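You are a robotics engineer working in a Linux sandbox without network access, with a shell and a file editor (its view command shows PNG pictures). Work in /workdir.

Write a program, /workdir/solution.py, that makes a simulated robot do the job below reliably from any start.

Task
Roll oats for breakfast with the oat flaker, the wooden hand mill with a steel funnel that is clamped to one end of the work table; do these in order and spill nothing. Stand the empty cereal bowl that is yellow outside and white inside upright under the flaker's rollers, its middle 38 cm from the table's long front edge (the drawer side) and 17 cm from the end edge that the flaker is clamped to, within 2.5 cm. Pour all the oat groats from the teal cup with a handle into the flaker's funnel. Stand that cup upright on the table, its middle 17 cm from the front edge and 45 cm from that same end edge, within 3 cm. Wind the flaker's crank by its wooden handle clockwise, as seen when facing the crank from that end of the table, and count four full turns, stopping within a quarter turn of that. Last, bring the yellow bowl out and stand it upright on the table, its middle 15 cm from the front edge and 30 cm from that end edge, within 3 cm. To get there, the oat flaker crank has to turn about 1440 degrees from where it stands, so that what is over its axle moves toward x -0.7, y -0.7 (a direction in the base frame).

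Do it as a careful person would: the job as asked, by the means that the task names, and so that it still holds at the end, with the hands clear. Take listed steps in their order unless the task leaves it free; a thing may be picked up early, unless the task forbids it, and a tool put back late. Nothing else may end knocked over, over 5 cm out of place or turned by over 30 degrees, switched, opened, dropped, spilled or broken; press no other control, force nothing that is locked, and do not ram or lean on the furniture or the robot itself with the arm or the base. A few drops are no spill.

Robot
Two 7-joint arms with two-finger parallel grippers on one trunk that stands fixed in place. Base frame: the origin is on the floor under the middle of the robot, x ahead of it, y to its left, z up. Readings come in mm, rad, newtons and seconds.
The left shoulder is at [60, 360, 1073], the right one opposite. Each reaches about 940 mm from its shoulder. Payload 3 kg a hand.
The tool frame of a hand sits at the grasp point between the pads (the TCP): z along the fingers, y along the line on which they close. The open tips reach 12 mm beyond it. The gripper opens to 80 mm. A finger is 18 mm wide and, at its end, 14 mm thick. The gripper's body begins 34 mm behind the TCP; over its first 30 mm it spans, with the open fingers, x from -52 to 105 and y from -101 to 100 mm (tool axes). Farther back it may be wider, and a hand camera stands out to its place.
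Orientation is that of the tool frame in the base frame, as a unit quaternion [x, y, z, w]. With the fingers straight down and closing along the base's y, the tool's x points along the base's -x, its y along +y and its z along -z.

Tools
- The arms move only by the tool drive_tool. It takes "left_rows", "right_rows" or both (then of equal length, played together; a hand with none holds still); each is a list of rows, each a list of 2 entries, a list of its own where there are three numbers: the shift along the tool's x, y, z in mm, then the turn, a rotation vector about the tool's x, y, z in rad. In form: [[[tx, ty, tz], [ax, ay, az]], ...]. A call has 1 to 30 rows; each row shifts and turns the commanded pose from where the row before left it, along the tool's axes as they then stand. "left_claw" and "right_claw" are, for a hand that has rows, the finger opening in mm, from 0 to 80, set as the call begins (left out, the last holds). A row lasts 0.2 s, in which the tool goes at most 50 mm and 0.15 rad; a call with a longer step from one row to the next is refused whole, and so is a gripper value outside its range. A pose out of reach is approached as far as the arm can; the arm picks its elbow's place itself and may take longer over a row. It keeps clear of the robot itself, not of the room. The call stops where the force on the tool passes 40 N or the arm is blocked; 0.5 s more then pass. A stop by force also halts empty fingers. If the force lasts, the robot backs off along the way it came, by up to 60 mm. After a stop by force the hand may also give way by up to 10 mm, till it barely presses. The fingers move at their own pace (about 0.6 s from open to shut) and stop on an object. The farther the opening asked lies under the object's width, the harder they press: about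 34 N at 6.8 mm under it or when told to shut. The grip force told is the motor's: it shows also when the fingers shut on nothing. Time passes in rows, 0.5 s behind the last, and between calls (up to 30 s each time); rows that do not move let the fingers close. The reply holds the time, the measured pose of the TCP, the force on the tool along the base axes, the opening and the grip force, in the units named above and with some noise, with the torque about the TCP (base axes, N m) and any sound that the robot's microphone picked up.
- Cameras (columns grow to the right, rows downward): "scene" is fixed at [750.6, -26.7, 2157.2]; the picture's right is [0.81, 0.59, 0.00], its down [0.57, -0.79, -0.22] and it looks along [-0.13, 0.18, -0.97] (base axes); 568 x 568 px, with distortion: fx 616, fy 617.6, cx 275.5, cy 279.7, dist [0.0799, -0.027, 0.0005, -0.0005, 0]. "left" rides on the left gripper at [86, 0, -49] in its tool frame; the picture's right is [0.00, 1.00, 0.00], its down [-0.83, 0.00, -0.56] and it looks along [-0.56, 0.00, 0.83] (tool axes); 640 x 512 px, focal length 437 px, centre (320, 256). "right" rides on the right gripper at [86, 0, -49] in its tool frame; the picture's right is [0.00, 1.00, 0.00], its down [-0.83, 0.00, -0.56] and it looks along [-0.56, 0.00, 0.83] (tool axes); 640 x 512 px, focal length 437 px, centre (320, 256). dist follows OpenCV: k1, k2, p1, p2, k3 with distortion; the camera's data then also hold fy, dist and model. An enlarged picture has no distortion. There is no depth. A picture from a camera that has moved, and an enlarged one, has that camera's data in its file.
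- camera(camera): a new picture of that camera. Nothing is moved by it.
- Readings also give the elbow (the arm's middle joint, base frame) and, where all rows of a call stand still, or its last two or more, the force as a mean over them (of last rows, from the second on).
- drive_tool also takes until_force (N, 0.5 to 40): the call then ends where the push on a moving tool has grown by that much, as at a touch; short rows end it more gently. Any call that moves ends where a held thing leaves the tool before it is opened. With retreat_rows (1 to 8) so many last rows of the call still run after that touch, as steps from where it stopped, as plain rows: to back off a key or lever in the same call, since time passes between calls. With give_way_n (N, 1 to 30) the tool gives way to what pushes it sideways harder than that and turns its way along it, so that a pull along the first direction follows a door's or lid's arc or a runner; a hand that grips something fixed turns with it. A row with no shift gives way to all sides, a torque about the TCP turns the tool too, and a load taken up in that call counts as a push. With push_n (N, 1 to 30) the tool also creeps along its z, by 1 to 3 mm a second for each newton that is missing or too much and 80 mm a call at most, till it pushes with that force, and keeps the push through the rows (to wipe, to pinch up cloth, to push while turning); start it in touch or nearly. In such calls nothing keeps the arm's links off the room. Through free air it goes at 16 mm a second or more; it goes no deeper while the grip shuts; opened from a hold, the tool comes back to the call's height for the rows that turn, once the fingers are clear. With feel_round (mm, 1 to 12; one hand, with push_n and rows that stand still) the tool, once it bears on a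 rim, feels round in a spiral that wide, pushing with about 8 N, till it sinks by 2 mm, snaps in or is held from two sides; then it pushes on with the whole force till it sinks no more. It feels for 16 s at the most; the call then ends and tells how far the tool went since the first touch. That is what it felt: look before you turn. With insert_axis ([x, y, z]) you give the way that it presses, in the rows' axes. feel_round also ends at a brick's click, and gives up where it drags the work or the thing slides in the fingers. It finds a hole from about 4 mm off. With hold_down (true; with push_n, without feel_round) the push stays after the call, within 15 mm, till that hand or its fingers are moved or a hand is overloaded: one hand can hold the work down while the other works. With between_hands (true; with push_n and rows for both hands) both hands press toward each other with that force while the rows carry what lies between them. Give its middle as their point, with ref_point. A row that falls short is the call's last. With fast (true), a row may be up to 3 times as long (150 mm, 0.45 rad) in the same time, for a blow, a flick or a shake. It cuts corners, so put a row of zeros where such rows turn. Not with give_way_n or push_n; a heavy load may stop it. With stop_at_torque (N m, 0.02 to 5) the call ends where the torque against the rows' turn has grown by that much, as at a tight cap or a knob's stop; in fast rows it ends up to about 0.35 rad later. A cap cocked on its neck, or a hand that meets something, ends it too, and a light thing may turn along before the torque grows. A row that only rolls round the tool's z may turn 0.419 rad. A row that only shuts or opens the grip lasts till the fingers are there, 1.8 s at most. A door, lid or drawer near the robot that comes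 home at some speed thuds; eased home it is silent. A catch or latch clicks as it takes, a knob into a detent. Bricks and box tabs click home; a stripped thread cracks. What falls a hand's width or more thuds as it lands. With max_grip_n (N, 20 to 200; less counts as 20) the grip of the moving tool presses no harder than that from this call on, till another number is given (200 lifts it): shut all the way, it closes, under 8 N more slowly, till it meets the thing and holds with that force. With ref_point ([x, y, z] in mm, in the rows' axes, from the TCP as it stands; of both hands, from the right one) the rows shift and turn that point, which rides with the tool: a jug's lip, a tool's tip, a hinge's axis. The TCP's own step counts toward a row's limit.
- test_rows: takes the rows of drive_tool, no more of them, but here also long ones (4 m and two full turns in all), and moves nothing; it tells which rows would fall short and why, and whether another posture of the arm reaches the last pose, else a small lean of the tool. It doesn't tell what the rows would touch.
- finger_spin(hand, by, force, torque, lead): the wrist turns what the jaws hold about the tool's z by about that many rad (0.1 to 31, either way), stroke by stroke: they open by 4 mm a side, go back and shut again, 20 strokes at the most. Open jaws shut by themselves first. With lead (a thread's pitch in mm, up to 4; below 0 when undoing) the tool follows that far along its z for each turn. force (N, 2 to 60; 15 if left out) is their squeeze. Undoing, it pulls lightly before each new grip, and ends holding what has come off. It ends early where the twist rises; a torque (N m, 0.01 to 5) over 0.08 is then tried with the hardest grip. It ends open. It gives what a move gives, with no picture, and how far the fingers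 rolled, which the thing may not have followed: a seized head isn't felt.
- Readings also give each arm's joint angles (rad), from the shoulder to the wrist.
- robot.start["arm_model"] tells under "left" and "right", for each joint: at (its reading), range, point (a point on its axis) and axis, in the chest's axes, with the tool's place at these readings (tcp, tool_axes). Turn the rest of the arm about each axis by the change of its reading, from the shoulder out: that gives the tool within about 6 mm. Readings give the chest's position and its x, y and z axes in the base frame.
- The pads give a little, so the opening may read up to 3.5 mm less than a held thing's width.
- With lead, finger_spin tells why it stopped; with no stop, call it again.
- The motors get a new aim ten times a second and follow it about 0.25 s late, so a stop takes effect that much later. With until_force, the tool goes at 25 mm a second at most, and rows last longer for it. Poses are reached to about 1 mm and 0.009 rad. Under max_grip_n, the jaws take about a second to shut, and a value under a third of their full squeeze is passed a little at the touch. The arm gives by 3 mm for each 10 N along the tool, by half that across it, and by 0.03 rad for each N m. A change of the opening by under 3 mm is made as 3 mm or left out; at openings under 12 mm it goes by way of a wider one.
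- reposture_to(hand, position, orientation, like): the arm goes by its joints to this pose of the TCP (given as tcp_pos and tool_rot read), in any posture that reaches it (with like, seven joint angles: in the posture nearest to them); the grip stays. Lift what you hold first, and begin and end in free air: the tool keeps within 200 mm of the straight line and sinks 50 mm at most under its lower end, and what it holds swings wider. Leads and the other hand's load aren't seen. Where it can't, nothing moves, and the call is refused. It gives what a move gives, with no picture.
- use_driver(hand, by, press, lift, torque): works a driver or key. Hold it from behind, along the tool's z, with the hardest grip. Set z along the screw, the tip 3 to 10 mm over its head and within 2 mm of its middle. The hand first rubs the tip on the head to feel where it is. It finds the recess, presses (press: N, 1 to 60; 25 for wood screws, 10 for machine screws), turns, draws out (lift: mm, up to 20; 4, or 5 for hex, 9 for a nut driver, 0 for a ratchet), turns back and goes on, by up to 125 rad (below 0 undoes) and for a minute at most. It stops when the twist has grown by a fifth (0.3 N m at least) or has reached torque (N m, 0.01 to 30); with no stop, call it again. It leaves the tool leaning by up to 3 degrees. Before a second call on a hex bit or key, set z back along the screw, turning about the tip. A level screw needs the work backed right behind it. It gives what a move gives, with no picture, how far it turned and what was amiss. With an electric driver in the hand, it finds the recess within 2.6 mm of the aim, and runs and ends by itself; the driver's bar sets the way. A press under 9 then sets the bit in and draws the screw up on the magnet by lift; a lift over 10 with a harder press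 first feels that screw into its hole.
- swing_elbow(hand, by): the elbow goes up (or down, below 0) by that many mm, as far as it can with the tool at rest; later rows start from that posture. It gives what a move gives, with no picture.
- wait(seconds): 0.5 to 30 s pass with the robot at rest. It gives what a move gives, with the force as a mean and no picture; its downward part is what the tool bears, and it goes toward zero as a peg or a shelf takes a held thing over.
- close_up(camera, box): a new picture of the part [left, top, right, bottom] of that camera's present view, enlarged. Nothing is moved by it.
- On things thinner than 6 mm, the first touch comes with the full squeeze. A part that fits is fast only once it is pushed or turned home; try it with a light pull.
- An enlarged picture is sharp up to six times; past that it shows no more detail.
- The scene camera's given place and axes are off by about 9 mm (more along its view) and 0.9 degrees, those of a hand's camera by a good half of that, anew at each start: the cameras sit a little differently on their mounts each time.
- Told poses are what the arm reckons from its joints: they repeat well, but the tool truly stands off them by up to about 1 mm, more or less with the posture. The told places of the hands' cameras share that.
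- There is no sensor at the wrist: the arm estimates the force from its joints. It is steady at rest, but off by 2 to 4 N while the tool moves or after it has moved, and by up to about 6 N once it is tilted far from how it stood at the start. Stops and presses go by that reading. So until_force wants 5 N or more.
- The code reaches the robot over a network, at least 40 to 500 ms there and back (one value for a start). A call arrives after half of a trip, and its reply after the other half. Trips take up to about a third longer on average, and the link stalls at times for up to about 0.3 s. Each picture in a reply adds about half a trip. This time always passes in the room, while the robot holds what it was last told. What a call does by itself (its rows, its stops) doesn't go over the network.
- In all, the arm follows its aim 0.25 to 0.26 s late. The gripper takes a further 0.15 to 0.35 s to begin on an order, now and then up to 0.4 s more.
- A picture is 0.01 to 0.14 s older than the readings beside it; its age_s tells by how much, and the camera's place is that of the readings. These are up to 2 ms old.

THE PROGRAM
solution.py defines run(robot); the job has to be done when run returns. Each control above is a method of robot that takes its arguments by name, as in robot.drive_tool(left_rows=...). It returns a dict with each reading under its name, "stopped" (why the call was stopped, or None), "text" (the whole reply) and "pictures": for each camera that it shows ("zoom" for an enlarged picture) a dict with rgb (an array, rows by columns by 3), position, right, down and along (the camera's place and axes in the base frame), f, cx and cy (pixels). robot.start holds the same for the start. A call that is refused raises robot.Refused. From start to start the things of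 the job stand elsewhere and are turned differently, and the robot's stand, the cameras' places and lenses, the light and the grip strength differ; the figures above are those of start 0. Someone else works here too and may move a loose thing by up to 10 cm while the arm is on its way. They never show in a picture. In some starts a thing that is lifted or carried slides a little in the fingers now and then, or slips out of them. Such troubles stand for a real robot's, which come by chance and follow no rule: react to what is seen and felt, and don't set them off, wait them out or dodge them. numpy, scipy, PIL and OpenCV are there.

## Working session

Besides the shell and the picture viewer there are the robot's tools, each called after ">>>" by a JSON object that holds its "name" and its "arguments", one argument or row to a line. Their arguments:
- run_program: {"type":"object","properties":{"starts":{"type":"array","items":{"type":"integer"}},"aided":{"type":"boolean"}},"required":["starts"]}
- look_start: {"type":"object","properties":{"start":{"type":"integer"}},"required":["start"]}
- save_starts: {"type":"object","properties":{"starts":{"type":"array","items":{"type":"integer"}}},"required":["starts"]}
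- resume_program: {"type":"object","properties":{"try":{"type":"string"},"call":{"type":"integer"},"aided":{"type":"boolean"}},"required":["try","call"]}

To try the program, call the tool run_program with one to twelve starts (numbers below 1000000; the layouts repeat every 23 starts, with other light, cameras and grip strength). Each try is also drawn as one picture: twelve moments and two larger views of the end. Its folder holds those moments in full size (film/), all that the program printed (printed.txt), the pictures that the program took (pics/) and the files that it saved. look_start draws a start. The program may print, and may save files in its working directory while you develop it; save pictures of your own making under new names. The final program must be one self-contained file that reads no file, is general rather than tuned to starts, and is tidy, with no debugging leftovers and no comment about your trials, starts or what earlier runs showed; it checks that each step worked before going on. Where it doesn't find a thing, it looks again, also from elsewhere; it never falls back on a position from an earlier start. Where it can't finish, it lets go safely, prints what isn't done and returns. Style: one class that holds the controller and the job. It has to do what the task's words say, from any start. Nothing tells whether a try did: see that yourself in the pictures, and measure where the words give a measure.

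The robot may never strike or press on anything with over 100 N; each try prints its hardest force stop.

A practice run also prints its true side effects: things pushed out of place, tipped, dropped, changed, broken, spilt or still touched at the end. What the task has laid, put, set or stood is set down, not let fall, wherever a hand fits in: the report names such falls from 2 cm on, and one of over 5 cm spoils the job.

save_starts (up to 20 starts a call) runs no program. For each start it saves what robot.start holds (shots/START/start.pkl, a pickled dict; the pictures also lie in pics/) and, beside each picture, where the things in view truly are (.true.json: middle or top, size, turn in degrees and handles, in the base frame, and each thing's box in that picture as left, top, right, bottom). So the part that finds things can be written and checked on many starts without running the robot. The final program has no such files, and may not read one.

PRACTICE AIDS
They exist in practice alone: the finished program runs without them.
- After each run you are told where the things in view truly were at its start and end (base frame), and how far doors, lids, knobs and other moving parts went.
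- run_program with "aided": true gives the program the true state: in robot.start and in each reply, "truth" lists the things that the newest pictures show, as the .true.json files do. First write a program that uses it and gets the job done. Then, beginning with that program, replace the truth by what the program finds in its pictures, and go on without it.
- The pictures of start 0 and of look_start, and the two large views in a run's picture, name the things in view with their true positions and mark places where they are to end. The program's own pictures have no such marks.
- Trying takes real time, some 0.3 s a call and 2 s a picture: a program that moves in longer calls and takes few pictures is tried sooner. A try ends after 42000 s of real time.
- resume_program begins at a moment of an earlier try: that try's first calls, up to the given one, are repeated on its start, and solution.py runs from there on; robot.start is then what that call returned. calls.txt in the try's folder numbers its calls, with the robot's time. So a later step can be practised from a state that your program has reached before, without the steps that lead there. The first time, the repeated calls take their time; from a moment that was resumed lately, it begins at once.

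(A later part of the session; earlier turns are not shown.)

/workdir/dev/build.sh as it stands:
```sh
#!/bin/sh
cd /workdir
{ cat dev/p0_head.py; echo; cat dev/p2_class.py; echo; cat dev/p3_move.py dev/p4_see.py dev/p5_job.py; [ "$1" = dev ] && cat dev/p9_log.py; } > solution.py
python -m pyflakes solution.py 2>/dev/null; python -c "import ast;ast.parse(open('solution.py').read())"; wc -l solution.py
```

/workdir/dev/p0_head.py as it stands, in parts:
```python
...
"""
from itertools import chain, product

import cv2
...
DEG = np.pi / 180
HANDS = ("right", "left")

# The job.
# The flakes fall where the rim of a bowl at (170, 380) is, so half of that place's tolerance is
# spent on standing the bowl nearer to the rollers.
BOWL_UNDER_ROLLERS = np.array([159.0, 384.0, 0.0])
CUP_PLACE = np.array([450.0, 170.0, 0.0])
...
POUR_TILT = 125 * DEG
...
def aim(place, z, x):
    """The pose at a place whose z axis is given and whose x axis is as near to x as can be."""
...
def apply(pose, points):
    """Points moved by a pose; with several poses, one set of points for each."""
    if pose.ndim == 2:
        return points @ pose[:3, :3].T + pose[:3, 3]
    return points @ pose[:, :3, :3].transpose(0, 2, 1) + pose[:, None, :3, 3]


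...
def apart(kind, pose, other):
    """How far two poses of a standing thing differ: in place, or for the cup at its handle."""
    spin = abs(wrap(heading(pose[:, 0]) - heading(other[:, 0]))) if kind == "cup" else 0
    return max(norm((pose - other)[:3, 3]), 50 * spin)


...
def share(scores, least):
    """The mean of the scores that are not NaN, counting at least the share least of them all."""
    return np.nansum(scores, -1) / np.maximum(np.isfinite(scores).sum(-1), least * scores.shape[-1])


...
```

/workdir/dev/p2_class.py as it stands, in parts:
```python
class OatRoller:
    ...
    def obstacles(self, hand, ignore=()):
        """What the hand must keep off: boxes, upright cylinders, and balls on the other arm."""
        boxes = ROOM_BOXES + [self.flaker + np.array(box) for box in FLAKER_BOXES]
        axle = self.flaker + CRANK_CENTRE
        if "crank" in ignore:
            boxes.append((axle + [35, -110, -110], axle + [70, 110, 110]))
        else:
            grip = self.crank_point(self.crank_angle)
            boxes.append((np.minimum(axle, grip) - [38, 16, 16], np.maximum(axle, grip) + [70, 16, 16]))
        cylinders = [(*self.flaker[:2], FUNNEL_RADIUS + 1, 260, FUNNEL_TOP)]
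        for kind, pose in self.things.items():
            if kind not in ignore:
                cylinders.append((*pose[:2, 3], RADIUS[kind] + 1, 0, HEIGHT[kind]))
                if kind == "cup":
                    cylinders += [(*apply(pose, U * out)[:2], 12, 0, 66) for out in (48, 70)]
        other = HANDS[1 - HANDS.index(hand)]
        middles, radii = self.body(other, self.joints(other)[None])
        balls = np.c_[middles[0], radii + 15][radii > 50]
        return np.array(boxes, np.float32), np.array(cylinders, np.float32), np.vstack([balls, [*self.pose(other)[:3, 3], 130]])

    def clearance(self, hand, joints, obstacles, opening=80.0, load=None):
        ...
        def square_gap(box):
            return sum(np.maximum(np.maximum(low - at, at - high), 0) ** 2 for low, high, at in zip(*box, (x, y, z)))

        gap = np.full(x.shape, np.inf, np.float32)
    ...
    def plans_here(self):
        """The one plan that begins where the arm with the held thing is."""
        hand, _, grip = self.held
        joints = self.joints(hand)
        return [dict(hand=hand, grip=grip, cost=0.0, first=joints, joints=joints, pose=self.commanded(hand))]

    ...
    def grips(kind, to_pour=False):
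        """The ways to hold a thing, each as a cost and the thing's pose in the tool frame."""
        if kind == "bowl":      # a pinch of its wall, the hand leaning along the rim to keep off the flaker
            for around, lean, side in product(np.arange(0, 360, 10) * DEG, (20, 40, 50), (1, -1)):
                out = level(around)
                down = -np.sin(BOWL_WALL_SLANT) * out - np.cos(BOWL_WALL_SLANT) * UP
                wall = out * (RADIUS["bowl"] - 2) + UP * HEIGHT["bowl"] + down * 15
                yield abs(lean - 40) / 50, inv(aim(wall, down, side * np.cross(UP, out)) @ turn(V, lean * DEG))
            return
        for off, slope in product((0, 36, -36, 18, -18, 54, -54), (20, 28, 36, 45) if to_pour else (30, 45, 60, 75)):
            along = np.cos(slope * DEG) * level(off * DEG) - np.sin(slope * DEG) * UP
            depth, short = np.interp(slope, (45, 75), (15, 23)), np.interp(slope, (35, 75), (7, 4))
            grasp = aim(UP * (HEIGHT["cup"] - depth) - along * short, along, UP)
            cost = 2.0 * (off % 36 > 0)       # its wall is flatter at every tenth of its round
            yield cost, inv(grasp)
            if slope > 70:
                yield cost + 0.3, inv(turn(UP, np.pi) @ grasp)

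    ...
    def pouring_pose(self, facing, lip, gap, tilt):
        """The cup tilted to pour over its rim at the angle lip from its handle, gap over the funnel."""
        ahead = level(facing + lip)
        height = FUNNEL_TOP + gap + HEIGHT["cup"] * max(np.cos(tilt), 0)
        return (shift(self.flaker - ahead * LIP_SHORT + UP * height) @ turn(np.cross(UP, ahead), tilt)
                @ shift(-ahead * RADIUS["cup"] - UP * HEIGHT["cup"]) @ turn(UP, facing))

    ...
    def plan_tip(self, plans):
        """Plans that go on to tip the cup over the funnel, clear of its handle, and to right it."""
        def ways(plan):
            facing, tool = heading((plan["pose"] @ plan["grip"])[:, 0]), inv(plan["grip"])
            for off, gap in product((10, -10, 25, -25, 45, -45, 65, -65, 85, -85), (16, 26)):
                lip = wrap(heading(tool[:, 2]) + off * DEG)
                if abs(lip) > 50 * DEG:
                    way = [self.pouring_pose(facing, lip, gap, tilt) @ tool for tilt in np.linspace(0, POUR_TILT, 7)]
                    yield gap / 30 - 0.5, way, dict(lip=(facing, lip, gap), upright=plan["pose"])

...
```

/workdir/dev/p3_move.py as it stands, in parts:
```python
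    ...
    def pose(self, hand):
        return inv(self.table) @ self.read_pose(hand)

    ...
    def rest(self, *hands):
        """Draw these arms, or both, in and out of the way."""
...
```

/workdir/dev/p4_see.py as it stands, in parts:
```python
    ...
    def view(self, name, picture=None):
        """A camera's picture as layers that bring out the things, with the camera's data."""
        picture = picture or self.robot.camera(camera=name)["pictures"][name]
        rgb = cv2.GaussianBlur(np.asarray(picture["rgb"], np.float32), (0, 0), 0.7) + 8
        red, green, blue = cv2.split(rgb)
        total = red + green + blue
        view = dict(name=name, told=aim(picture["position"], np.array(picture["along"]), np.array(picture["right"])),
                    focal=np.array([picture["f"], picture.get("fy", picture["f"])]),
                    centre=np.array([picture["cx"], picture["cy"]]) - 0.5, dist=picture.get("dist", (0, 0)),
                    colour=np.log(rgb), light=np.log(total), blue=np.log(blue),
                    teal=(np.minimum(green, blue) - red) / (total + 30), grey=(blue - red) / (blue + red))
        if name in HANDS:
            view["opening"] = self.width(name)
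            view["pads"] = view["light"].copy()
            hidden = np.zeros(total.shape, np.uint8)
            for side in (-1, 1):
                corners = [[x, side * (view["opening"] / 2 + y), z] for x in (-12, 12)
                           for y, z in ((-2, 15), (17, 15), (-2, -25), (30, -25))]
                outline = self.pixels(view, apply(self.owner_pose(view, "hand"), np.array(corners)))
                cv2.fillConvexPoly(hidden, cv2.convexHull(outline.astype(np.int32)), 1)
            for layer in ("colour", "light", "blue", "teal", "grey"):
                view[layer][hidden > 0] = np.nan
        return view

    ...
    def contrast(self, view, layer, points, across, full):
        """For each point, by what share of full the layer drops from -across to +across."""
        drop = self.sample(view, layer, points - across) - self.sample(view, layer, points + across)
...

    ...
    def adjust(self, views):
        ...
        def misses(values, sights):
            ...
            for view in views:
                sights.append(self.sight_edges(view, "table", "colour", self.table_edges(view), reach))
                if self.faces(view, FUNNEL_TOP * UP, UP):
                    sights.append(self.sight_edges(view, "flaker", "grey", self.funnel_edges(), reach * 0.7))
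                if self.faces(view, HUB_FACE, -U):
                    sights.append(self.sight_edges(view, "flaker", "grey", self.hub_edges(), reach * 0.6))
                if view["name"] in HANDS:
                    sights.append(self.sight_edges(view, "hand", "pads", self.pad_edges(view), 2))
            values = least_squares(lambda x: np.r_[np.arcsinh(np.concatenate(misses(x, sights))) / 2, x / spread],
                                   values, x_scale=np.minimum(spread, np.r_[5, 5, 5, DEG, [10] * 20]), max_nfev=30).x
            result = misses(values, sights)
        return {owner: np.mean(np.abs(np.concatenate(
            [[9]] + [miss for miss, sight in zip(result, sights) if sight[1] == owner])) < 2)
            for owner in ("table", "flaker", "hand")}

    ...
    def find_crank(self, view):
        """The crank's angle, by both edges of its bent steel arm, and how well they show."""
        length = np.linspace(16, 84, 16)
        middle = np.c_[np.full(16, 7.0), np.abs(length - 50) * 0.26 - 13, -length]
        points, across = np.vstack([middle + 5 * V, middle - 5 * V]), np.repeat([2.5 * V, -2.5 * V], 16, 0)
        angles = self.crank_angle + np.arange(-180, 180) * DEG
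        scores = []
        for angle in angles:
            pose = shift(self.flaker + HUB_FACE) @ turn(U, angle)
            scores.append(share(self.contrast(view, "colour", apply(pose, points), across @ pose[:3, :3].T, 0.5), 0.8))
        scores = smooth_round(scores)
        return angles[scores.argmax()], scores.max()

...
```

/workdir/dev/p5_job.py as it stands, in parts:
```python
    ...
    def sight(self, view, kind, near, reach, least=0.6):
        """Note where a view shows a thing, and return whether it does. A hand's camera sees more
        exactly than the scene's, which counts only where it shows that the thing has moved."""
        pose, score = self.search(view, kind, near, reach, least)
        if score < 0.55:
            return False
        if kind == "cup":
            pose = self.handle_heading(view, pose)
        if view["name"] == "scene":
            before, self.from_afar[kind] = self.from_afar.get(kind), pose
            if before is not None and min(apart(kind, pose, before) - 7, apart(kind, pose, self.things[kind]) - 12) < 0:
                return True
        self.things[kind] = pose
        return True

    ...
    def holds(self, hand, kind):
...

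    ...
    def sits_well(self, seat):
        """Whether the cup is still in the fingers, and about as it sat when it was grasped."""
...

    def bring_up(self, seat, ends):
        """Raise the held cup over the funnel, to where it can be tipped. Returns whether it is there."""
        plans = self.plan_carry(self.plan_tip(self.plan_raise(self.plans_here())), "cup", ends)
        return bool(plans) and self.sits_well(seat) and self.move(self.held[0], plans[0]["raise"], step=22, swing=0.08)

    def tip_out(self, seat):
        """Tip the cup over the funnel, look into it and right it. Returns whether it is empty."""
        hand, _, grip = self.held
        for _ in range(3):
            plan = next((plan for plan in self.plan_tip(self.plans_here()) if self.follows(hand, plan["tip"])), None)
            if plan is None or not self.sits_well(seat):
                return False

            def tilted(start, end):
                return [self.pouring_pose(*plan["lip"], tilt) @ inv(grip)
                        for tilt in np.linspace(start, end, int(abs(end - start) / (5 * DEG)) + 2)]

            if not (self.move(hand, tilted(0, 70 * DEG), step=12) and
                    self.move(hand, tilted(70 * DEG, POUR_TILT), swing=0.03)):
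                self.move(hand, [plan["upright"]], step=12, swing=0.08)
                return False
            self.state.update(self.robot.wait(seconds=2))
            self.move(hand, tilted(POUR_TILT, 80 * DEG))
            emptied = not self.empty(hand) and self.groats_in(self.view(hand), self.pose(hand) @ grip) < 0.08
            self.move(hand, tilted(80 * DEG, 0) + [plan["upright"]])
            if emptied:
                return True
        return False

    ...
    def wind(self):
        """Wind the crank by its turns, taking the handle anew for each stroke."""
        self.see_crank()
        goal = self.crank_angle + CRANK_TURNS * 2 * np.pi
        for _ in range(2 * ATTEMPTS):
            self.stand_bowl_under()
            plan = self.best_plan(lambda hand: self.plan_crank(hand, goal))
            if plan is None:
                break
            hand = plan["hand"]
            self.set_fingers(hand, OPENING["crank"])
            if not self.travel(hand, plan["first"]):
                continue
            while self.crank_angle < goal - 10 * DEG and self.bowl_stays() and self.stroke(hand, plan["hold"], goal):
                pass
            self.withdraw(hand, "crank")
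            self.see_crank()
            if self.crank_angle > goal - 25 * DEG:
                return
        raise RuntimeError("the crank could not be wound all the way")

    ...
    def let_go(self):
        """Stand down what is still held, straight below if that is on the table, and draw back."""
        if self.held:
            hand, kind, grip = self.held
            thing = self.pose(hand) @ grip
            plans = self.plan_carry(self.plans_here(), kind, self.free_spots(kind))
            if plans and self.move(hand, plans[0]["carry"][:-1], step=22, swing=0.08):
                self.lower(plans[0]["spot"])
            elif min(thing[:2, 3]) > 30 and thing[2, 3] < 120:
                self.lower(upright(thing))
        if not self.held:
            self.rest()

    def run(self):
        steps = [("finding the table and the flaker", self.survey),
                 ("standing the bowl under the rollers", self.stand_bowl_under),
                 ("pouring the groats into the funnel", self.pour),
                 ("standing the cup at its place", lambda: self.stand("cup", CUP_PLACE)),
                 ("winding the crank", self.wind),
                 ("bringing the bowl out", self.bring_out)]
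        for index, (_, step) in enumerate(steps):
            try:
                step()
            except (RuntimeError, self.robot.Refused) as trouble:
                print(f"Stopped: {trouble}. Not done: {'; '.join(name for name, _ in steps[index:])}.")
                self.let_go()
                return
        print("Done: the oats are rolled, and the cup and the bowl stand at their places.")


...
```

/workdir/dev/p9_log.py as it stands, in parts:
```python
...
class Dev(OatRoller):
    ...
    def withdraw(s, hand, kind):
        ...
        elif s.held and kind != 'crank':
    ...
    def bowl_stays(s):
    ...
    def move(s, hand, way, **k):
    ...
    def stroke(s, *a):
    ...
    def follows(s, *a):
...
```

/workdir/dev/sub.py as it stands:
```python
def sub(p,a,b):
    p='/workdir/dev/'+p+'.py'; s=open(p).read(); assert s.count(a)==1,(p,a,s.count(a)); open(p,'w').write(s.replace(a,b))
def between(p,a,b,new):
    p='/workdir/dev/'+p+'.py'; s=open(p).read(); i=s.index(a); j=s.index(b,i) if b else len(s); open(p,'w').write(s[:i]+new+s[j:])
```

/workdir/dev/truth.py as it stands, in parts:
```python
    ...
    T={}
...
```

View /workdir/runs/015_start69/film.png

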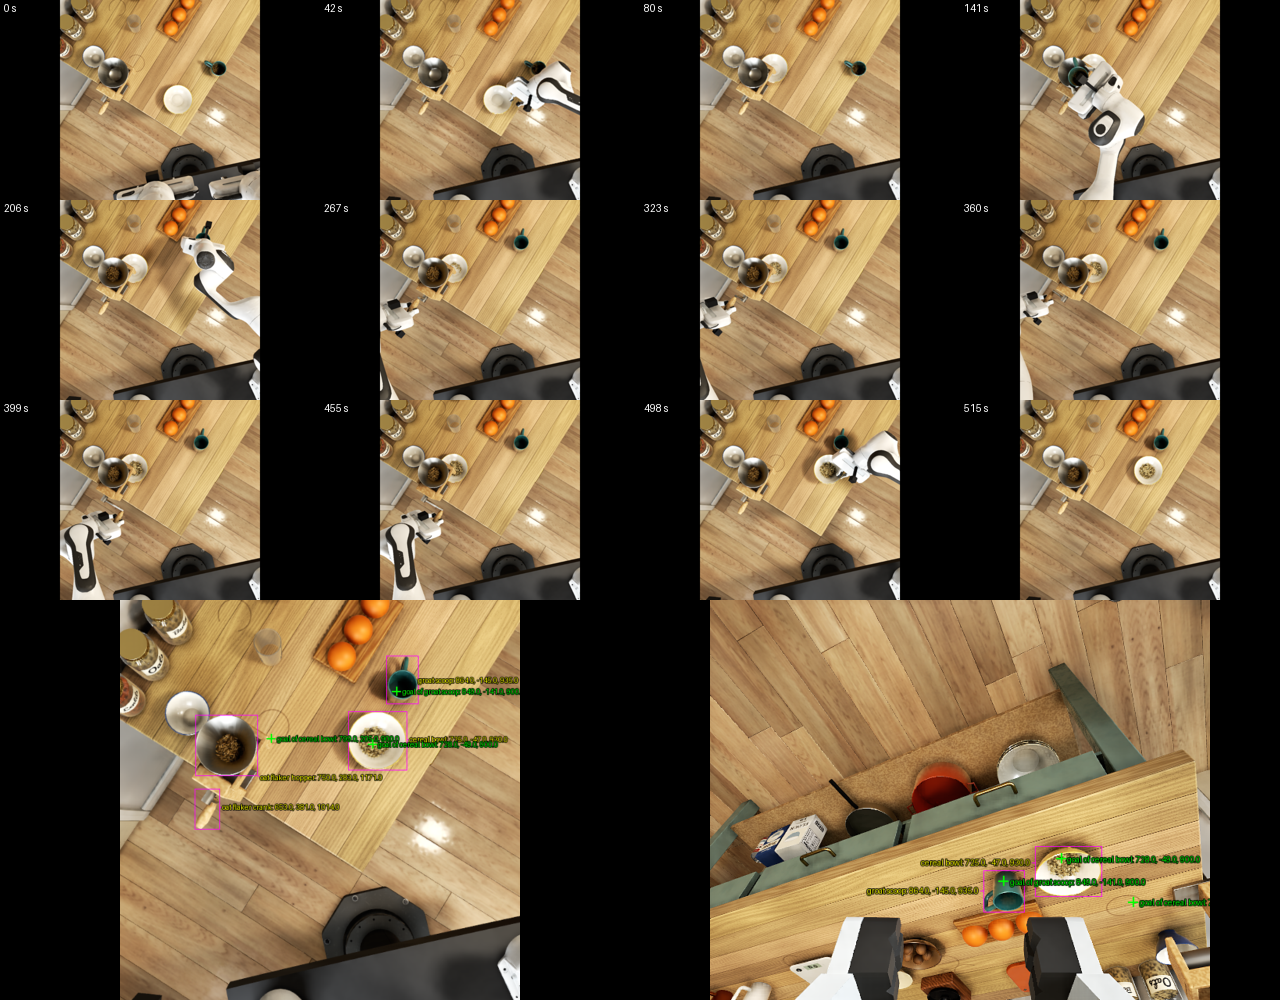

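```bash
cd /workdir; sh dev/build.sh; python - <<'E'
import re,ast
s=open('solution.py').read()
t=ast.parse(s)
names=set()
for n in ast.walk(t):
    if isinstance(n,ast.FunctionDef): names.add(n.name)
for n in t.body:
    if isinstance(n,ast.Assign):
        for x in ast.walk(n):
            if isinstance(x,ast.Name) and isinstance(x.ctx,ast.Store): names.add(x.id)
for n in sorted(names):
    c=len(re.findall(r'\b'+n+r'\b',s))
    if c<2: print('unused',n)
for i,l in enumerate(s.split('\n')):
    if len(l)>115: print(i+1,len(l),l.strip()[:80])
E
grep -n "# ----" -B3 -A1 solution.py | head -80; cat dev/off1.py
```

```text
1270 solution.py
unused __init__
296 128 return np.array(boxes, np.float32), np.array(cylinders, np.float32), np.vstack([
305 117 return sum(np.maximum(np.maximum(low - at, at - high), 0) ** 2 for low, high, at
427 117 for off, slope in product((0, 36, -36, 18, -18, 54, -54), (20, 28, 36, 45) if to
495 117 way = [self.pouring_pose(facing, lip, gap, tilt) @ tool for tilt in np.linspace(
668 117 view = dict(name=name, told=aim(picture["position"], np.array(picture["along"]),
842 117 values, x_scale=np.minimum(spread, np.r_[5, 5, 5, DEG, [10] * 20]), max_nfev=30)
862 119 scores.append(share(self.contrast(view, "colour", apply(pose, points), across @ 
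1010 120 if before is not None and min(apart(kind, pose, before) - 7, apart(kind, pose, s
1155 119 return bool(plans) and self.sits_well(seat) and self.move(self.held[0], plans[0]
1161 117 plan = next((plan for plan in self.plan_tip(self.plans_here()) if self.follows(h
1212 117 while self.crank_angle < goal - 10 * DEG and self.bowl_stays() and self.stroke(h
214-        self.denied = {hand: [] for hand in HANDS}                         # postures that were not reached
215-        self.crank_angle = 0.0          # from hanging down, in the way that it is to be wound
216-
217:    # ---- The arms' geometry ----
218-
--
338-    def crank_point(self, angle):
339-        return self.flaker + CRANK_CENTRE + CRANK_RADIUS * (np.sin(angle) * V - np.cos(angle) * UP)
340-
341:    # ---- Planning ----
342-    # A plan is a dict: its cost, the arm's first posture, the posture and the pose at which it
--
546-                                OPENING["crank"], ignore=("crank",), keep=40)
547-        return [dict(plan, cost=plan["cost"] / len(angles) * 10) for plan in plans]
548-
549:    # ---- Moving ----
550-
--
657-            else:
658-                raise RuntimeError(f"the {hand} arm has no clear way back")
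659-
660:    # ---- Seeing ----
661-
--
921-        teal = self.sample(view, "teal", apply(cup, points[norm(at_mouth[:, :2], axis=1) < CUP_MOUTH - 3]))
922-        return (teal < -0.1).sum() / max(np.isfinite(teal).sum(), 1)
923-
924:    # ---- Looking about ----
925-
--
1012-        self.things[kind] = pose
1013-        return True
1014-
1015:    # ---- Handling the bowl and the cup ----
1016-
--
1117-    def stand_bowl_under(self):
1118-        self.stand("bowl", BOWL_UNDER_ROLLERS, within=6.5)
1119-
1120:    # ---- Pouring ----
1121-
--
1178-                return True
1179-        return False
1180-
1181:    # ---- Winding ----
1182-
--
1229-        self.set_fingers(hand, OPENING["crank"])
1230-        return wound
1231-
1232:    # ---- The job ----
1233-
import sys,time; sys.path.insert(0,'/workdir/dev')
import truth as TR, numpy as np
src=''.join(open(f'/workdir/dev/{n}.py').read() for n in('p0_head','p2_class','p3_move'))
exec(src)
np.set_printoptions(suppress=True,precision=2,linewidth=200)
class Rb: pass
def mk(s):
    d,t=TR.load(s); r=Rb(); r.start=d; o=OatRoller(r)
    o.table=shift(t['corner'])@turn(UP,-45*DEG)
    Ti=inv(o.table)
    o.things={'bowl':shift(apply(Ti,t['bowl'])),'cup':shift(apply(Ti,t['cup']))@turn(UP,90*DEG)}
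    for h in HANDS:
        q=REST; o.state[h+'_joint angles']=q; P=o.table@o.forward(h,q[None])[0][0]
        o.state[h+'_tcp_pos']=P[:3,3]; o.state[h+'_tool_rot']=Rotation.from_matrix(P[:3,:3]).as_quat()
    return o
def c(p): return '%5.2f'%p[0]['cost'] if p else '  -  '
def sp(P): return '(%d,%d,%d)'%(P[0,3],P[1,3],round(heading(P[:,0])/DEG))
if __name__=='__main__':
  for s in map(int,sys.argv[1:]):
    o=mk(s); t0=time.time(); out=f'{s:2d} '+sp(o.things['bowl'])+sp(o.things['cup'])
    T=lambda:' %.0fs'%(time.time()-t0)
    p=o.plan_carry(o.plan_pick('right','bowl'),'bowl',spots_at('bowl',BOWL_UNDER_ROLLERS)); out+=' bowl '+c(p)+T()
    o.things['bowl']=shift(BOWL_UNDER_ROLLERS)
    ends=spots_at('cup',CUP_PLACE)+o.free_spots('cup',1.5)
    for h in HANDS:
        p=o.plan_tip(o.plan_raise(o.plan_pick(h,'cup',True))); out+=f' | pour {h} '+c(p)
        p=o.plan_carry(p,'cup',ends); out+=' '+c(p)+(sp(p[0]['spot']) if p else '')+T()
    spots=o.pouring_spots(); out+=' | stage '+' '.join('%.1f'%a+sp(b) for a,b in spots[:2])+T()
    p=o.plan_carry(o.plan_pick('right','cup'),'cup',spots); out+=' '+c(p)
    if p:
        o.things['cup']=p[0]['spot']; out+=sp(p[0]['spot'])
        p=o.best_plan(lambda h:o.plan_carry(o.plan_tip(o.plan_raise(o.plan_pick(h,'cup',True))),'cup',ends))
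        if p:
            out+=f" {p['hand']} "+c([p])+sp(p['spot']); o.things['cup']=p['spot']
            out+=' fin '+c(o.plan_carry(o.plan_pick('right','cup'),'cup',spots_at('cup',CUP_PLACE)))+T()
    o.things['cup']=shift(CUP_PLACE)@turn(UP,90*DEG)
    for h in HANDS:
        p=o.plan_crank(h,8*np.pi); out+=' | crank '+c(p)+(' %d %d'%tuple(np.round(np.array(p[0]['hold'])/DEG)) if p else '')+T()
    p=o.plan_carry(o.plan_pick('right','bowl'),'bowl',spots_at('bowl',BOWL_PLACE)); out+=' | out '+c(p)+T()
    print(out,flush=True)
```

```bash
cd /workdir; python - <<'E'
exec(open('dev/sub.py').read())
sub('p0_head','''from itertools import chain, product
''','''from contextlib import suppress
from itertools import chain, product
''')
sub('p0_head','''# The job.
# The flakes fall where the rim of a bowl at (170, 380) is, so half of that place's tolerance is
# spent on standing the bowl nearer to the rollers.
''','''# The job. The bowl's first place is (170, 380) within 25: half of that tolerance goes to standing
# it nearer to the flaker, so that the flakes fall well inside its rim.
''')
sub('p2_class','''        balls = np.c_[middles[0], radii + 15][radii > 50]
        return np.array(boxes, np.float32), np.array(cylinders, np.float32), np.vstack([balls, [*self.pose(other)[:3, 3], 130]])
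''','''        balls = np.vstack([np.c_[middles[0], radii + 15][radii > 50], [*self.pose(other)[:3, 3], 130]])
        return np.array(boxes, np.float32), np.array(cylinders, np.float32), balls
''')
sub('p2_class','''            return sum(np.maximum(np.maximum(low - at, at - high), 0) ** 2 for low, high, at in zip(*box, (x, y, z)))
''','''            return sum(np.maximum(np.maximum(low - at, at - high), 0) ** 2
                       for low, high, at in zip(*box, (x, y, z)))
''')
sub('p2_class','''        for off, slope in product((0, 36, -36, 18, -18, 54, -54), (20, 28, 36, 45) if to_pour else (30, 45, 60, 75)):
''','''        slopes = (20, 28, 36, 45) if to_pour else (30, 45, 60, 75)
        for off, slope in product((0, 36, -36, 18, -18, 54, -54), slopes):
''')
sub('p2_class','''                    way = [self.pouring_pose(facing, lip, gap, tilt) @ tool for tilt in np.linspace(0, POUR_TILT, 7)]
''','''                    way = [self.pouring_pose(facing, lip, gap, tilt) @ tool
                           for tilt in np.linspace(0, POUR_TILT, 7)]
''')
sub('p4_see','''        view = dict(name=name, told=aim(picture["position"], np.array(picture["along"]), np.array(picture["right"])),
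                    focal=np.array([picture["f"], picture.get("fy", picture["f"])]),
''','''        told = aim(picture["position"], np.array(picture["along"]), np.array(picture["right"]))
        view = dict(name=name, told=told, focal=np.array([picture["f"], picture.get("fy", picture["f"])]),
''')
sub('p4_see','''            values = least_squares(lambda x: np.r_[np.arcsinh(np.concatenate(misses(x, sights))) / 2, x / spread],
                                   values, x_scale=np.minimum(spread, np.r_[5, 5, 5, DEG, [10] * 20]), max_nfev=30).x
''','''            values = least_squares(
                lambda x: np.r_[np.arcsinh(np.concatenate(misses(x, sights))) / 2, x / spread],
                values, x_scale=np.minimum(spread, np.r_[5, 5, 5, DEG, [10] * 20]), max_nfev=30).x
''')
sub('p4_see','''            scores.append(share(self.contrast(view, "colour", apply(pose, points), across @ pose[:3, :3].T, 0.5), 0.8))
''','''            edges = self.contrast(view, "colour", apply(pose, points), across @ pose[:3, :3].T, 0.5)
            scores.append(share(edges, 0.8))
''')
sub('p5_job','''            if before is not None and min(apart(kind, pose, before) - 7, apart(kind, pose, self.things[kind]) - 12) < 0:
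''','''            if before is not None and (apart(kind, pose, before) < 7 or apart(kind, pose, self.things[kind]) < 12):
''')
sub('p5_job','''        return bool(plans) and self.sits_well(seat) and self.move(self.held[0], plans[0]["raise"], step=22, swing=0.08)
''','''        if not plans or not self.sits_well(seat):
            return False
        return self.move(self.held[0], plans[0]["raise"], step=22, swing=0.08)
''')
sub('p5_job','''            plan = next((plan for plan in self.plan_tip(self.plans_here()) if self.follows(hand, plan["tip"])), None)
''','''            plans = self.plan_tip(self.plans_here())
            plan = next((plan for plan in plans if self.follows(hand, plan["tip"])), None)
''')
sub('p5_job','''            while self.crank_angle < goal - 10 * DEG and self.bowl_stays() and self.stroke(hand, plan["hold"], goal):
                pass
''','''            while self.crank_angle < goal - 10 * DEG and self.bowl_stays():
                if not self.stroke(hand, plan["hold"], goal):
                    break
''')
sub('p5_job','''        """Stand down what is still held, straight below if that is on the table, and draw back."""
''','''        """Stand down what is still held, on a free spot or else straight below, and draw back."""
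''')
sub('p5_job','''        if not self.held:
            self.rest()

    def run(self):
''','''        if not self.held:
            for hand in HANDS:
                if self.holds(hand, "crank"):
                    self.withdraw(hand, "crank")
            self.rest()

    def run(self):
        """Do the steps in their order; where one cannot be done, let go and say what is left."""
''')
sub('p5_job','''                self.let_go()
                return
''','''                with suppress(RuntimeError, self.robot.Refused):
                    self.let_go()
                return
''')
E
sh dev/build.sh dev; sed -n 60,130p dev/p9_log.py
```

```text
1408 solution.py
        P, q = super().search(view, kind, *a); s.q = q; s.P = P; return P, q
    def sight(s, view, kind, *a, **k):
        r = super().sight(view, kind, *a, **k)
        P = s.P if kind == 'bowl' or not r else shift(s.P[:3, 3]) @ turn(UP, heading(s.things[kind][:, 0]))
        s.say('sight', view['name'], kind, r, '%.2f' % s.q, pose_s(P), s.tru(kind, P)); return r
    def peek(s, what):
        if s.robot.T is not None and s.held:
            hand, kind, grip = s.held; s.view('scene'); P = s.pose(hand) @ grip
            s.say('held', kind, what, 'w%.1f' % s.width(hand), pose_s(P), s.tru(kind, P))
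    def lift(s):
        r = super().lift(); s.peek('lifted')
        if not r: s.say('LOST at lift')
        return r
    def lower(s, spot):
        s.peek('carried'); s.say('lower', 'w%.1f' % s.width(s.held[0])); super().lower(spot)
    def withdraw(s, hand, kind):
        if s.empty(hand): s.say('LOST', kind, pose_s(s.pose(hand)))
        elif s.held and kind != 'crank':
            z = (s.pose(hand) @ s.held[2])[2, 3]; s.say('release z%.1f' % z, 'SLID' if abs(z) > 6 else '')
        super().withdraw(hand, kind)
    def slide(s, b):
        r = super().slide(b); s.say('slide %.1f' % r, 'SLID' if r > 4 else ''); s.peek('slide'); return r
    def reposture(s, hand, joints):
        q = s.joints(hand); r = super().reposture(hand, joints)
        if not r: s.say('POSTURE', hand, np.round(q, 2).tolist(), np.round(joints, 2).tolist(), np.round(s.joints(hand), 2).tolist())
        return r
    def bowl_stays(s):
        n = len(LOG); r = super().bowl_stays(); line = LOG[n:]; del LOG[n:]; s.bq = line[-1].split()[5:8]
        if not r: s.say('BOWL MOVED', line)
        return r
    def groats_in(s, *a):
        r = super().groats_in(*a); s.say('groats %.3f' % r); return r
    def find_crank(s, v):
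        a, q = super().find_crank(v); s.say('crank seen', v['name'], '%.1f %.2f' % (a / DEG, q), s.robot.truth.get('oat flaker crank', {}).get('now')); return a, q
    def best_plan(s, planner):
        t = time.time(); p = super().best_plan(planner)
        s.say('plan', sys._getframe(1).f_code.co_name, p and (p['hand'], round(float(p['cost']), 2), pose_s(p['spot']) if 'spot' in p else np.array(p['hold']) / DEG), '%.0fs' % (time.time() - t)); return p
    def travel(s, hand, goal):
        r = super().travel(hand, goal); e = np.abs(s.joints(hand) - goal).max()
        if not r or e > 0.2: s.say('TRAVEL', hand, r, '%.2f' % e, sys._getframe(1).f_code.co_name)
        return r
    def move(s, hand, way, **k):
        r = super().move(hand, way, **k); by = sys._getframe(1).f_code.co_name
        if not r: s.say('move short' if by == 'lower' else 'MOVE SHORT', by, hand, (s.pose(hand) - way[-1])[:3, 3], s.state[hand + '_wrist_force'], 'w', s.width(hand))
        if by == 'stroke' and len(way) > 1: s.last = f"off {(s.pose(hand) - way[-1])[:3, 3]} F {apply(turn(UP, 45 * DEG), np.array(s.state[hand + '_wrist_force']))} w {s.width(hand)}"
        return r
    def grasp(s, hand, kind):
        r = super().grasp(hand, kind); s.gw = s.width(hand)
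        if kind != 'crank' or not r: s.say('grasp', hand, kind, r, s.width(hand), s.state[hand + '_grasp_force'], s.state[hand + '_wrist_force'])
        return r
    def stroke(s, *a):
        s.last = ''; r = super().stroke(*a); s.say('stroke', r, '%.1f' % (s.crank_angle / DEG), getattr(s, 'gw', 0), s.last, 'bowl', *s.bq[1:]); return r
    def tip_out(s, *a):
        r = super().tip_out(*a); s.say('tip_out', r); return r
    def follows(s, *a):
        r = super().follows(*a)
        if not r: s.say('NOT FOLLOWED')
        return r
def run(robot):
    t = time.time(); R = Proxy(robot); o = Dev(R)
    try: o.run()
    except Exception: print(traceback.format_exc())
    o.say('end', '%.0fs real' % (time.time() - t))
    open('dev.txt', 'w').write('\n'.join(LOG) + '\n')
    pickle.dump(dict(snaps=o.snaps, log=R.log, T=R.T, start={k: x for k, x in robot.start.items() if k != 'pictures'}), open('log.pkl', 'wb'))
```

```bash
cd /workdir; sh dev/build.sh; cp solution.py dev/clean_v1.py; tail -30 solution.py
```

```text
1284 solution.py
                self.lower(plans[0]["spot"])
            elif min(thing[:2, 3]) > 30 and thing[2, 3] < 120:
                self.lower(upright(thing))
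        if not self.held:
            for hand in HANDS:
                if self.holds(hand, "crank"):
                    self.withdraw(hand, "crank")
            self.rest()

    def run(self):
        """Do the steps in their order; where one cannot be done, let go and say what is left."""
        steps = [("finding the table and the flaker", self.survey),
                 ("standing the bowl under the rollers", self.stand_bowl_under),
                 ("pouring the groats into the funnel", self.pour),
                 ("standing the cup at its place", lambda: self.stand("cup", CUP_PLACE)),
                 ("winding the crank", self.wind),
                 ("bringing the bowl out", self.bring_out)]
        for index, (_, step) in enumerate(steps):
            try:
                step()
            except (RuntimeError, self.robot.Refused) as trouble:
                print(f"Stopped: {trouble}. Not done: {'; '.join(name for name, _ in steps[index:])}.")
                with suppress(RuntimeError, self.robot.Refused):
                    self.let_go()
                return
        print("Done: the oats are rolled, and the cup and the bowl stand at their places.")


def run(robot):
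    OatRoller(robot).run()
```

>>> {"name": "run_program", "arguments": {
  "starts": [100,101,102,103,104,105,106,107,108,109,110,111]
}}

```text
start 100: the program ran to its end; ended at 469 s after 229 calls; force stops 0; side effects: none; picture: runs/016_start100/film.png
truly, at the start (base frame, mm): cereal bowl middle [433.0, -36.0, 930.0], turned -60.0 degrees; work table top [1188.0, -438.0, 900.0], turned -45.0 degrees; groat scoop middle [586.0, -131.0, 935.0], turned -135.0 degrees; oat flaker hopper middle [573.0, 177.0, 1171.0], turned -135.0 degrees; oat flaker crank middle [475.0, 273.0, 1014.0], turned to 0.0 degrees (shut 0.0, open 360.0)
truly, at the end (base frame, mm): cereal bowl middle [549.0, -155.0, 930.0], turned -26.0 degrees; groat scoop middle [674.0, -237.0, 935.0], turned -107.0 degrees; oat flaker hopper middle [573.0, 177.0, 1171.0], turned -135.0 degrees; oat flaker crank middle [476.0, 274.0, 1014.0], turned to 1441.0 degrees (shut 0.0, open 360.0)
truly, parts that move: oat flaker crank turns from 0 (shut) to 360 (open) degrees: 0 at the start, 0 to 1441 on the way, 1441 at the end; left work table drawer slides from 0 (shut) to 429 (open) mm: 0 at the start, 0 to 0 on the way, 0 at the end
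Done: the oats are rolled, and the cup and the bowl stand at their places.

start 101: the program ran to its end; ended at 408 s after 225 calls; force stops 0; side effects: none; picture: runs/016_start101/film.png
truly, at the start (base frame, mm): cereal bowl middle [377.0, -23.0, 930.0], turned -135.0 degrees; work table top [1188.0, -438.0, 900.0], turned -45.0 degrees; groat scoop middle [587.0, -70.0, 935.0], turned -135.0 degrees; oat flaker hopper middle [573.0, 177.0, 1171.0], turned -135.0 degrees; oat flaker crank middle [475.0, 273.0, 1014.0], turned to 0.0 degrees (shut 0.0, open 360.0)
truly, at the end (base frame, mm): cereal bowl middle [548.0, -156.0, 930.0], turned -165.0 degrees; groat scoop middle [674.0, -239.0, 935.0], turned -107.0 degrees; oat flaker hopper middle [573.0, 177.0, 1171.0], turned -135.0 degrees; oat flaker crank middle [476.0, 274.0, 1014.0], turned to 1441.2 degrees (shut 0.0, open 360.0)
truly, parts that move: oat flaker crank turns from 0 (shut) to 360 (open) degrees: 0 at the start, 0 to 1441.2 on the way, 1441.2 at the end; left work table drawer slides from 0 (shut) to 429 (open) mm: 0 at the start, 0 to 0 on the way, 0 at the end
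Done: the oats are rolled, and the cup and the bowl stand at their places.

start 102: the program ran to its end; ended at 549 s after 263 calls; force stops 0; side effects: none; picture: runs/016_start102/film.png
truly, at the start (base frame, mm): cereal bowl middle [610.0, -144.0, 930.0], turned -58.0 degrees; work table top [1400.0, -509.0, 900.0], turned -45.0 degrees; groat scoop middle [956.0, -377.0, 935.0], turned -135.0 degrees; oat flaker hopper middle [785.0, 106.0, 1171.0], turned -135.0 degrees; oat flaker crank middle [687.0, 202.0, 1014.0], turned to 0.0 degrees (shut 0.0, open 360.0)
truly, at the end (base frame, mm): cereal bowl middle [764.0, -227.0, 930.0], turned -90.0 degrees; groat scoop middle [898.0, -320.0, 935.0], turned 174.0 degrees; oat flaker hopper middle [785.0, 106.0, 1171.0], turned -135.0 degrees; oat flaker crank middle [687.0, 202.0, 1014.0], turned to 1439.6 degrees (shut 0.0, open 360.0)
truly, parts that move: oat flaker crank turns from 0 (shut) to 360 (open) degrees: 0 at the start, 0 to 1439.6 on the way, 1439.6 at the end; left work table drawer slides from 0 (shut) to 429 (open) mm: 0 at the start, 0 to 0 on the way, 0 at the end
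Done: the oats are rolled, and the cup and the bowl stand at their places.

start 103: the program ran to its end; ended at 460 s after 240 calls; force stops 0; side effects: none; picture: runs/016_start103/film.png
truly, at the start (base frame, mm): cereal bowl middle [505.0, -85.0, 930.0], turned 26.0 degrees; work table top [1259.0, -509.0, 900.0], turned -45.0 degrees; groat scoop middle [751.0, -162.0, 935.0], turned -135.0 degrees; oat flaker hopper middle [643.0, 106.0, 1171.0], turned -135.0 degrees; oat flaker crank middle [546.0, 202.0, 1014.0], turned to 0.0 degrees (shut 0.0, open 360.0)
truly, at the end (base frame, mm): cereal bowl middle [623.0, -227.0, 930.0], turned -8.0 degrees; work table top [1259.0, -509.0, 900.0], turned -45.0 degrees; groat scoop middle [752.0, -313.0, 935.0], turned -164.0 degrees; oat flaker hopper middle [643.0, 106.0, 1171.0], turned -135.0 degrees; oat flaker crank middle [545.0, 202.0, 1014.0], turned to 1439.1 degrees (shut 0.0, open 360.0)
truly, parts that move: oat flaker crank turns from 0 (shut) to 360 (open) degrees: 0 at the start, 0 to 1439.1 on the way, 1439.1 at the end; left work table drawer slides from 0 (shut) to 429 (open) mm: 0 at the start, 0 to 0 on the way, 0 at the end
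Done: the oats are rolled, and the cup and the bowl stand at their places.

start 104: the program ran to its end; ended at 408 s after 224 calls; force stops 0; side effects: none; picture: runs/016_start104/film.png
truly, at the start (base frame, mm): cereal bowl middle [562.0, -78.0, 930.0], turned 46.0 degrees; work table top [1329.0, -438.0, 900.0], turned -45.0 degrees; groat scoop middle [672.0, -280.0, 935.0], turned -135.0 degrees; oat flaker hopper middle [714.0, 177.0, 1171.0], turned -135.0 degrees; oat flaker crank middle [616.0, 273.0, 1014.0], turned to 0.0 degrees (shut 0.0, open 360.0)
truly, at the end (base frame, mm): cereal bowl middle [693.0, -153.0, 930.0], turned 51.0 degrees; groat scoop middle [826.0, -241.0, 935.0], turned -147.0 degrees; oat flaker hopper middle [714.0, 177.0, 1171.0], turned -135.0 degrees; oat flaker crank middle [618.0, 275.0, 1014.0], turned to 1442.1 degrees (shut 0.0, open 360.0)
truly, parts that move: oat flaker crank turns from 0 (shut) to 360 (open) degrees: 0 at the start, 0 to 1442.1 on the way, 1442.1 at the end; left work table drawer slides from 0 (shut) to 429 (open) mm: 0 at the start, 0 to 0 on the way, 0 at the end
Done: the oats are rolled, and the cup and the bowl stand at their places.

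start 105: the program ran to its end; ended at 409 s after 223 calls; force stops 0; side effects: none; picture: runs/016_start105/film.png
truly, at the start (base frame, mm): cereal bowl middle [502.0, -99.0, 930.0], turned 144.0 degrees; work table top [1188.0, -438.0, 900.0], turned -45.0 degrees; groat scoop middle [703.0, -408.0, 935.0], turned -135.0 degrees; oat flaker hopper middle [573.0, 177.0, 1171.0], turned -135.0 degrees; oat flaker crank middle [475.0, 273.0, 1014.0], turned to 0.0 degrees (shut 0.0, open 360.0)
truly, at the end (base frame, mm): cereal bowl middle [548.0, -156.0, 930.0], turned 117.0 degrees; work table top [1188.0, -438.0, 900.0], turned -45.0 degrees; groat scoop middle [676.0, -236.0, 935.0], turned -106.0 degrees; oat flaker hopper middle [573.0, 177.0, 1171.0], turned -135.0 degrees; oat flaker crank middle [476.0, 275.0, 1014.0], turned to 1442.1 degrees (shut 0.0, open 360.0)
truly, parts that move: oat flaker crank turns from 0 (shut) to 360 (open) degrees: 0 at the start, 0 to 1442.1 on the way, 1442.1 at the end; left work table drawer slides from 0 (shut) to 429 (open) mm: 0 at the start, 0 to 0 on the way, 0 at the end
Done: the oats are rolled, and the cup and the bowl stand at their places.

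start 106: the program ran to its end; ended at 509 s after 268 calls; force stops 0; side effects: none; picture: runs/016_start106/film.png
truly, at the start (base frame, mm): cereal bowl middle [655.0, 109.0, 930.0], turned 153.0 degrees; work table top [1329.0, -297.0, 900.0], turned -45.0 degrees; groat scoop middle [794.0, 17.0, 935.0], turned -135.0 degrees; oat flaker hopper middle [714.0, 318.0, 1171.0], turned -135.0 degrees; oat flaker crank middle [616.0, 414.0, 1014.0], turned to 0.0 degrees (shut 0.0, open 360.0)
truly, at the end (base frame, mm): cereal bowl middle [696.0, -17.0, 930.0], turned 146.0 degrees; work table top [1329.0, -297.0, 900.0], turned -45.0 degrees; groat scoop middle [821.0, -110.0, 935.0], turned 154.0 degrees; oat flaker hopper middle [714.0, 318.0, 1171.0], turned -135.0 degrees; oat flaker crank middle [617.0, 415.0, 1014.0], turned to 1440.7 degrees (shut 0.0, open 360.0)
truly, parts that move: oat flaker crank turns from 0 (shut) to 360 (open) degrees: 0 at the start, 0 to 1440.7 on the way, 1440.7 at the end; left work table drawer slides from 0 (shut) to 429 (open) mm: 0 at the start, 0 to 0 on the way, 0 at the end
Done: the oats are rolled, and the cup and the bowl stand at their places.

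start 107: the program ran to its end; ended at 303 s after 119 calls; force stops 0; side effects: none; picture: runs/016_start107/film.png
truly, at the start (base frame, mm): cereal bowl middle [337.0, -57.0, 930.0], turned 31.0 degrees; work table top [1117.0, -509.0, 900.0], turned -45.0 degrees; groat scoop middle [589.0, -128.0, 935.0], turned -135.0 degrees; oat flaker hopper middle [502.0, 106.0, 1171.0], turned -135.0 degrees; oat flaker crank middle [404.0, 202.0, 1014.0], turned to 0.0 degrees (shut 0.0, open 360.0)
truly, at the end (base frame, mm): cereal bowl middle [542.0, 43.0, 930.0], turned -57.0 degrees; work table top [1117.0, -509.0, 900.0], turned -45.0 degrees; groat scoop middle [611.0, -318.0, 935.0], turned 175.0 degrees; oat flaker hopper middle [502.0, 106.0, 1171.0], turned -135.0 degrees; oat flaker crank middle [404.0, 202.0, 1014.0], turned to 0.0 degrees (shut 0.0, open 360.0); orange half middle [714.0, -191.0, 932.0], turned -135.0 degrees; orange half middle [771.0, -247.0, 932.0], turned -135.0 degrees; cutting board middle [771.0, -247.0, 907.0], turned -45.0 degrees; orange half middle [827.0, -304.0, 932.0], turned -135.0 degrees; left work table drawer middle [618.0, -231.0, 759.0], slid to 0.0 (shut 0.0, open 429.0)
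truly, parts that move: oat flaker crank turns from 0 (shut) to 360 (open) degrees: 0 at the start, 0 to 0 on the way, 0 at the end; left work table drawer slides from 0 (shut) to 429 (open) mm: 0 at the start, 0 to 0 on the way, 0 at the end
Stopped: the left arm has no clear way back. Not done: standing the cup at its place; winding the crank; bringing the bowl out.

start 108: the program ran to its end; ended at 408 s after 223 calls; force stops 0; side effects: none; picture: runs/016_start108/film.png
truly, at the start (base frame, mm): cereal bowl middle [578.0, 23.0, 930.0], turned 150.0 degrees; work table top [1259.0, -367.0, 900.0], turned -45.0 degrees; groat scoop middle [735.0, -245.0, 935.0], turned -135.0 degrees; oat flaker hopper middle [643.0, 248.0, 1171.0], turned -135.0 degrees; oat flaker crank middle [546.0, 344.0, 1014.0], turned to 0.0 degrees (shut 0.0, open 360.0)
truly, at the end (base frame, mm): cereal bowl middle [620.0, -83.0, 930.0], turned 133.0 degrees; groat scoop middle [752.0, -168.0, 935.0], turned -127.0 degrees; oat flaker hopper middle [643.0, 248.0, 1171.0], turned -135.0 degrees; oat flaker crank middle [547.0, 345.0, 1014.0], turned to 1441.8 degrees (shut 0.0, open 360.0)
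truly, parts that move: oat flaker crank turns from 0 (shut) to 360 (open) degrees: 0 at the start, 0 to 1441.8 on the way, 1441.8 at the end; left work table drawer slides from 0 (shut) to 429 (open) mm: 0 at the start, 0 to 0 on the way, 0 at the end
Done: the oats are rolled, and the cup and the bowl stand at their places.

start 109: the program ran to its end; ended at 436 s after 222 calls; force stops 0; side effects: none; picture: runs/016_start109/film.png
truly, at the start (base frame, mm): cereal bowl middle [506.0, -127.0, 930.0], turned 131.0 degrees; work table top [1188.0, -438.0, 900.0], turned -45.0 degrees; groat scoop middle [611.0, -232.0, 935.0], turned -135.0 degrees; oat flaker hopper middle [573.0, 177.0, 1171.0], turned -135.0 degrees; oat flaker crank middle [475.0, 273.0, 1014.0], turned to 0.0 degrees (shut 0.0, open 360.0)
truly, at the end (base frame, mm): cereal bowl middle [551.0, -157.0, 930.0], turned 135.0 degrees; groat scoop middle [675.0, -239.0, 935.0], turned -107.0 degrees; oat flaker hopper middle [573.0, 177.0, 1171.0], turned -135.0 degrees; oat flaker crank middle [476.0, 274.0, 1014.0], turned to 1441.9 degrees (shut 0.0, open 360.0)
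truly, parts that move: oat flaker crank turns from 0 (shut) to 360 (open) degrees: 0 at the start, 0 to 1441.9 on the way, 1441.9 at the end; left work table drawer slides from 0 (shut) to 429 (open) mm: 0 at the start, 0 to 0 on the way, 0 at the end
Done: the oats are rolled, and the cup and the bowl stand at their places.

start 110: the program ran to its end; ended at 515 s after 248 calls; force stops 0; side effects: none; picture: runs/016_start110/film.png
truly, at the start (base frame, mm): cereal bowl middle [548.0, -8.0, 930.0], turned -59.0 degrees; work table top [1329.0, -368.0, 900.0], turned -45.0 degrees; groat scoop middle [716.0, -260.0, 935.0], turned -135.0 degrees; oat flaker hopper middle [714.0, 247.0, 1171.0], turned -135.0 degrees; oat flaker crank middle [616.0, 344.0, 1014.0], turned to 0.0 degrees (shut 0.0, open 360.0)
truly, at the end (base frame, mm): cereal bowl middle [690.0, -82.0, 930.0], turned -83.0 degrees; groat scoop middle [825.0, -181.0, 935.0], turned 153.0 degrees; oat flaker hopper middle [714.0, 247.0, 1171.0], turned -135.0 degrees; oat flaker crank middle [617.0, 344.0, 1014.0], turned to 1440.9 degrees (shut 0.0, open 360.0)
truly, parts that move: oat flaker crank turns from 0 (shut) to 360 (open) degrees: 0 at the start, 0 to 1440.9 on the way, 1440.9 at the end; left work table drawer slides from 0 (shut) to 429 (open) mm: 0 at the start, 0 to 0 on the way, 0 at the end
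Done: the oats are rolled, and the cup and the bowl stand at their places.

start 111: the program ran to its end; ended at 630 s after 267 calls; force stops 0; side effects: none; picture: runs/016_start111/film.png
truly, at the start (base frame, mm): cereal bowl middle [588.0, -81.0, 930.0], turned -127.0 degrees; work table top [1329.0, -438.0, 900.0], turned -45.0 degrees; groat scoop middle [856.0, -302.0, 935.0], turned -135.0 degrees; oat flaker hopper middle [714.0, 177.0, 1171.0], turned -135.0 degrees; oat flaker crank middle [616.0, 273.0, 1014.0], turned to 0.0 degrees (shut 0.0, open 360.0)
truly, at the end (base frame, mm): cereal bowl middle [693.0, -155.0, 930.0], turned -153.0 degrees; groat scoop middle [829.0, -253.0, 935.0], turned 154.0 degrees; oat flaker hopper middle [714.0, 177.0, 1171.0], turned -135.0 degrees; oat flaker crank middle [617.0, 274.0, 1014.0], turned to 1441.2 degrees (shut 0.0, open 360.0)
truly, parts that move: oat flaker crank turns from 0 (shut) to 360 (open) degrees: 0 at the start, 0 to 1441.2 on the way, 1441.2 at the end; left work table drawer slides from 0 (shut) to 429 (open) mm: 0 at the start, 0 to 0 on the way, 0 at the end
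Done: the oats are rolled, and the cup and the bowl stand at their places.
```

```bash
cd /workdir; sed -n 75,125p runs/016_start107/calls.txt; ls runs/016_start107/pics | tail -12
```

```text
75 147.7 s camera
76 160.8 s drive_tool
77 161.0 s camera
78 173.6 s drive_tool
79 175.3 s reposture_to
80 177.1 s reposture_to
81 179.7 s reposture_to
82 181.6 s reposture_to
83 181.7 s camera
84 195.3 s drive_tool
85 195.5 s camera
86 208.5 s drive_tool
87 208.7 s camera
88 221.7 s drive_tool
89 221.9 s camera
90 235.0 s drive_tool
91 237.1 s reposture_to
92 239.9 s reposture_to
93 241.7 s reposture_to
94 241.7 s camera
95 244.5 s drive_tool
96 244.6 s camera
97 247.3 s drive_tool
98 249.1 s drive_tool
99 249.2 s camera
100 250.7 s drive_tool
101 251.7 s camera
102 257.2 s drive_tool
103 257.4 s test_rows
104 257.5 s camera
105 262.1 s drive_tool
106 268.8 s drive_tool
107 270.8 s drive_tool
108 273.4 s wait
109 276.2 s drive_tool
110 276.3 s camera
111 281.0 s drive_tool
112 287.5 s drive_tool
113 291.1 s drive_tool
114 292.7 s drive_tool
115 294.5 s drive_tool
116 294.6 s camera
117 298.6 s drive_tool
118 302.5 s drive_tool
120_left.json
120_left.png
124_left.json
124_left.png
126_left.json
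126_left.png
129_left.json
129_left.png
136_left.json
136_left.png
143_left.json
143_left.png
```

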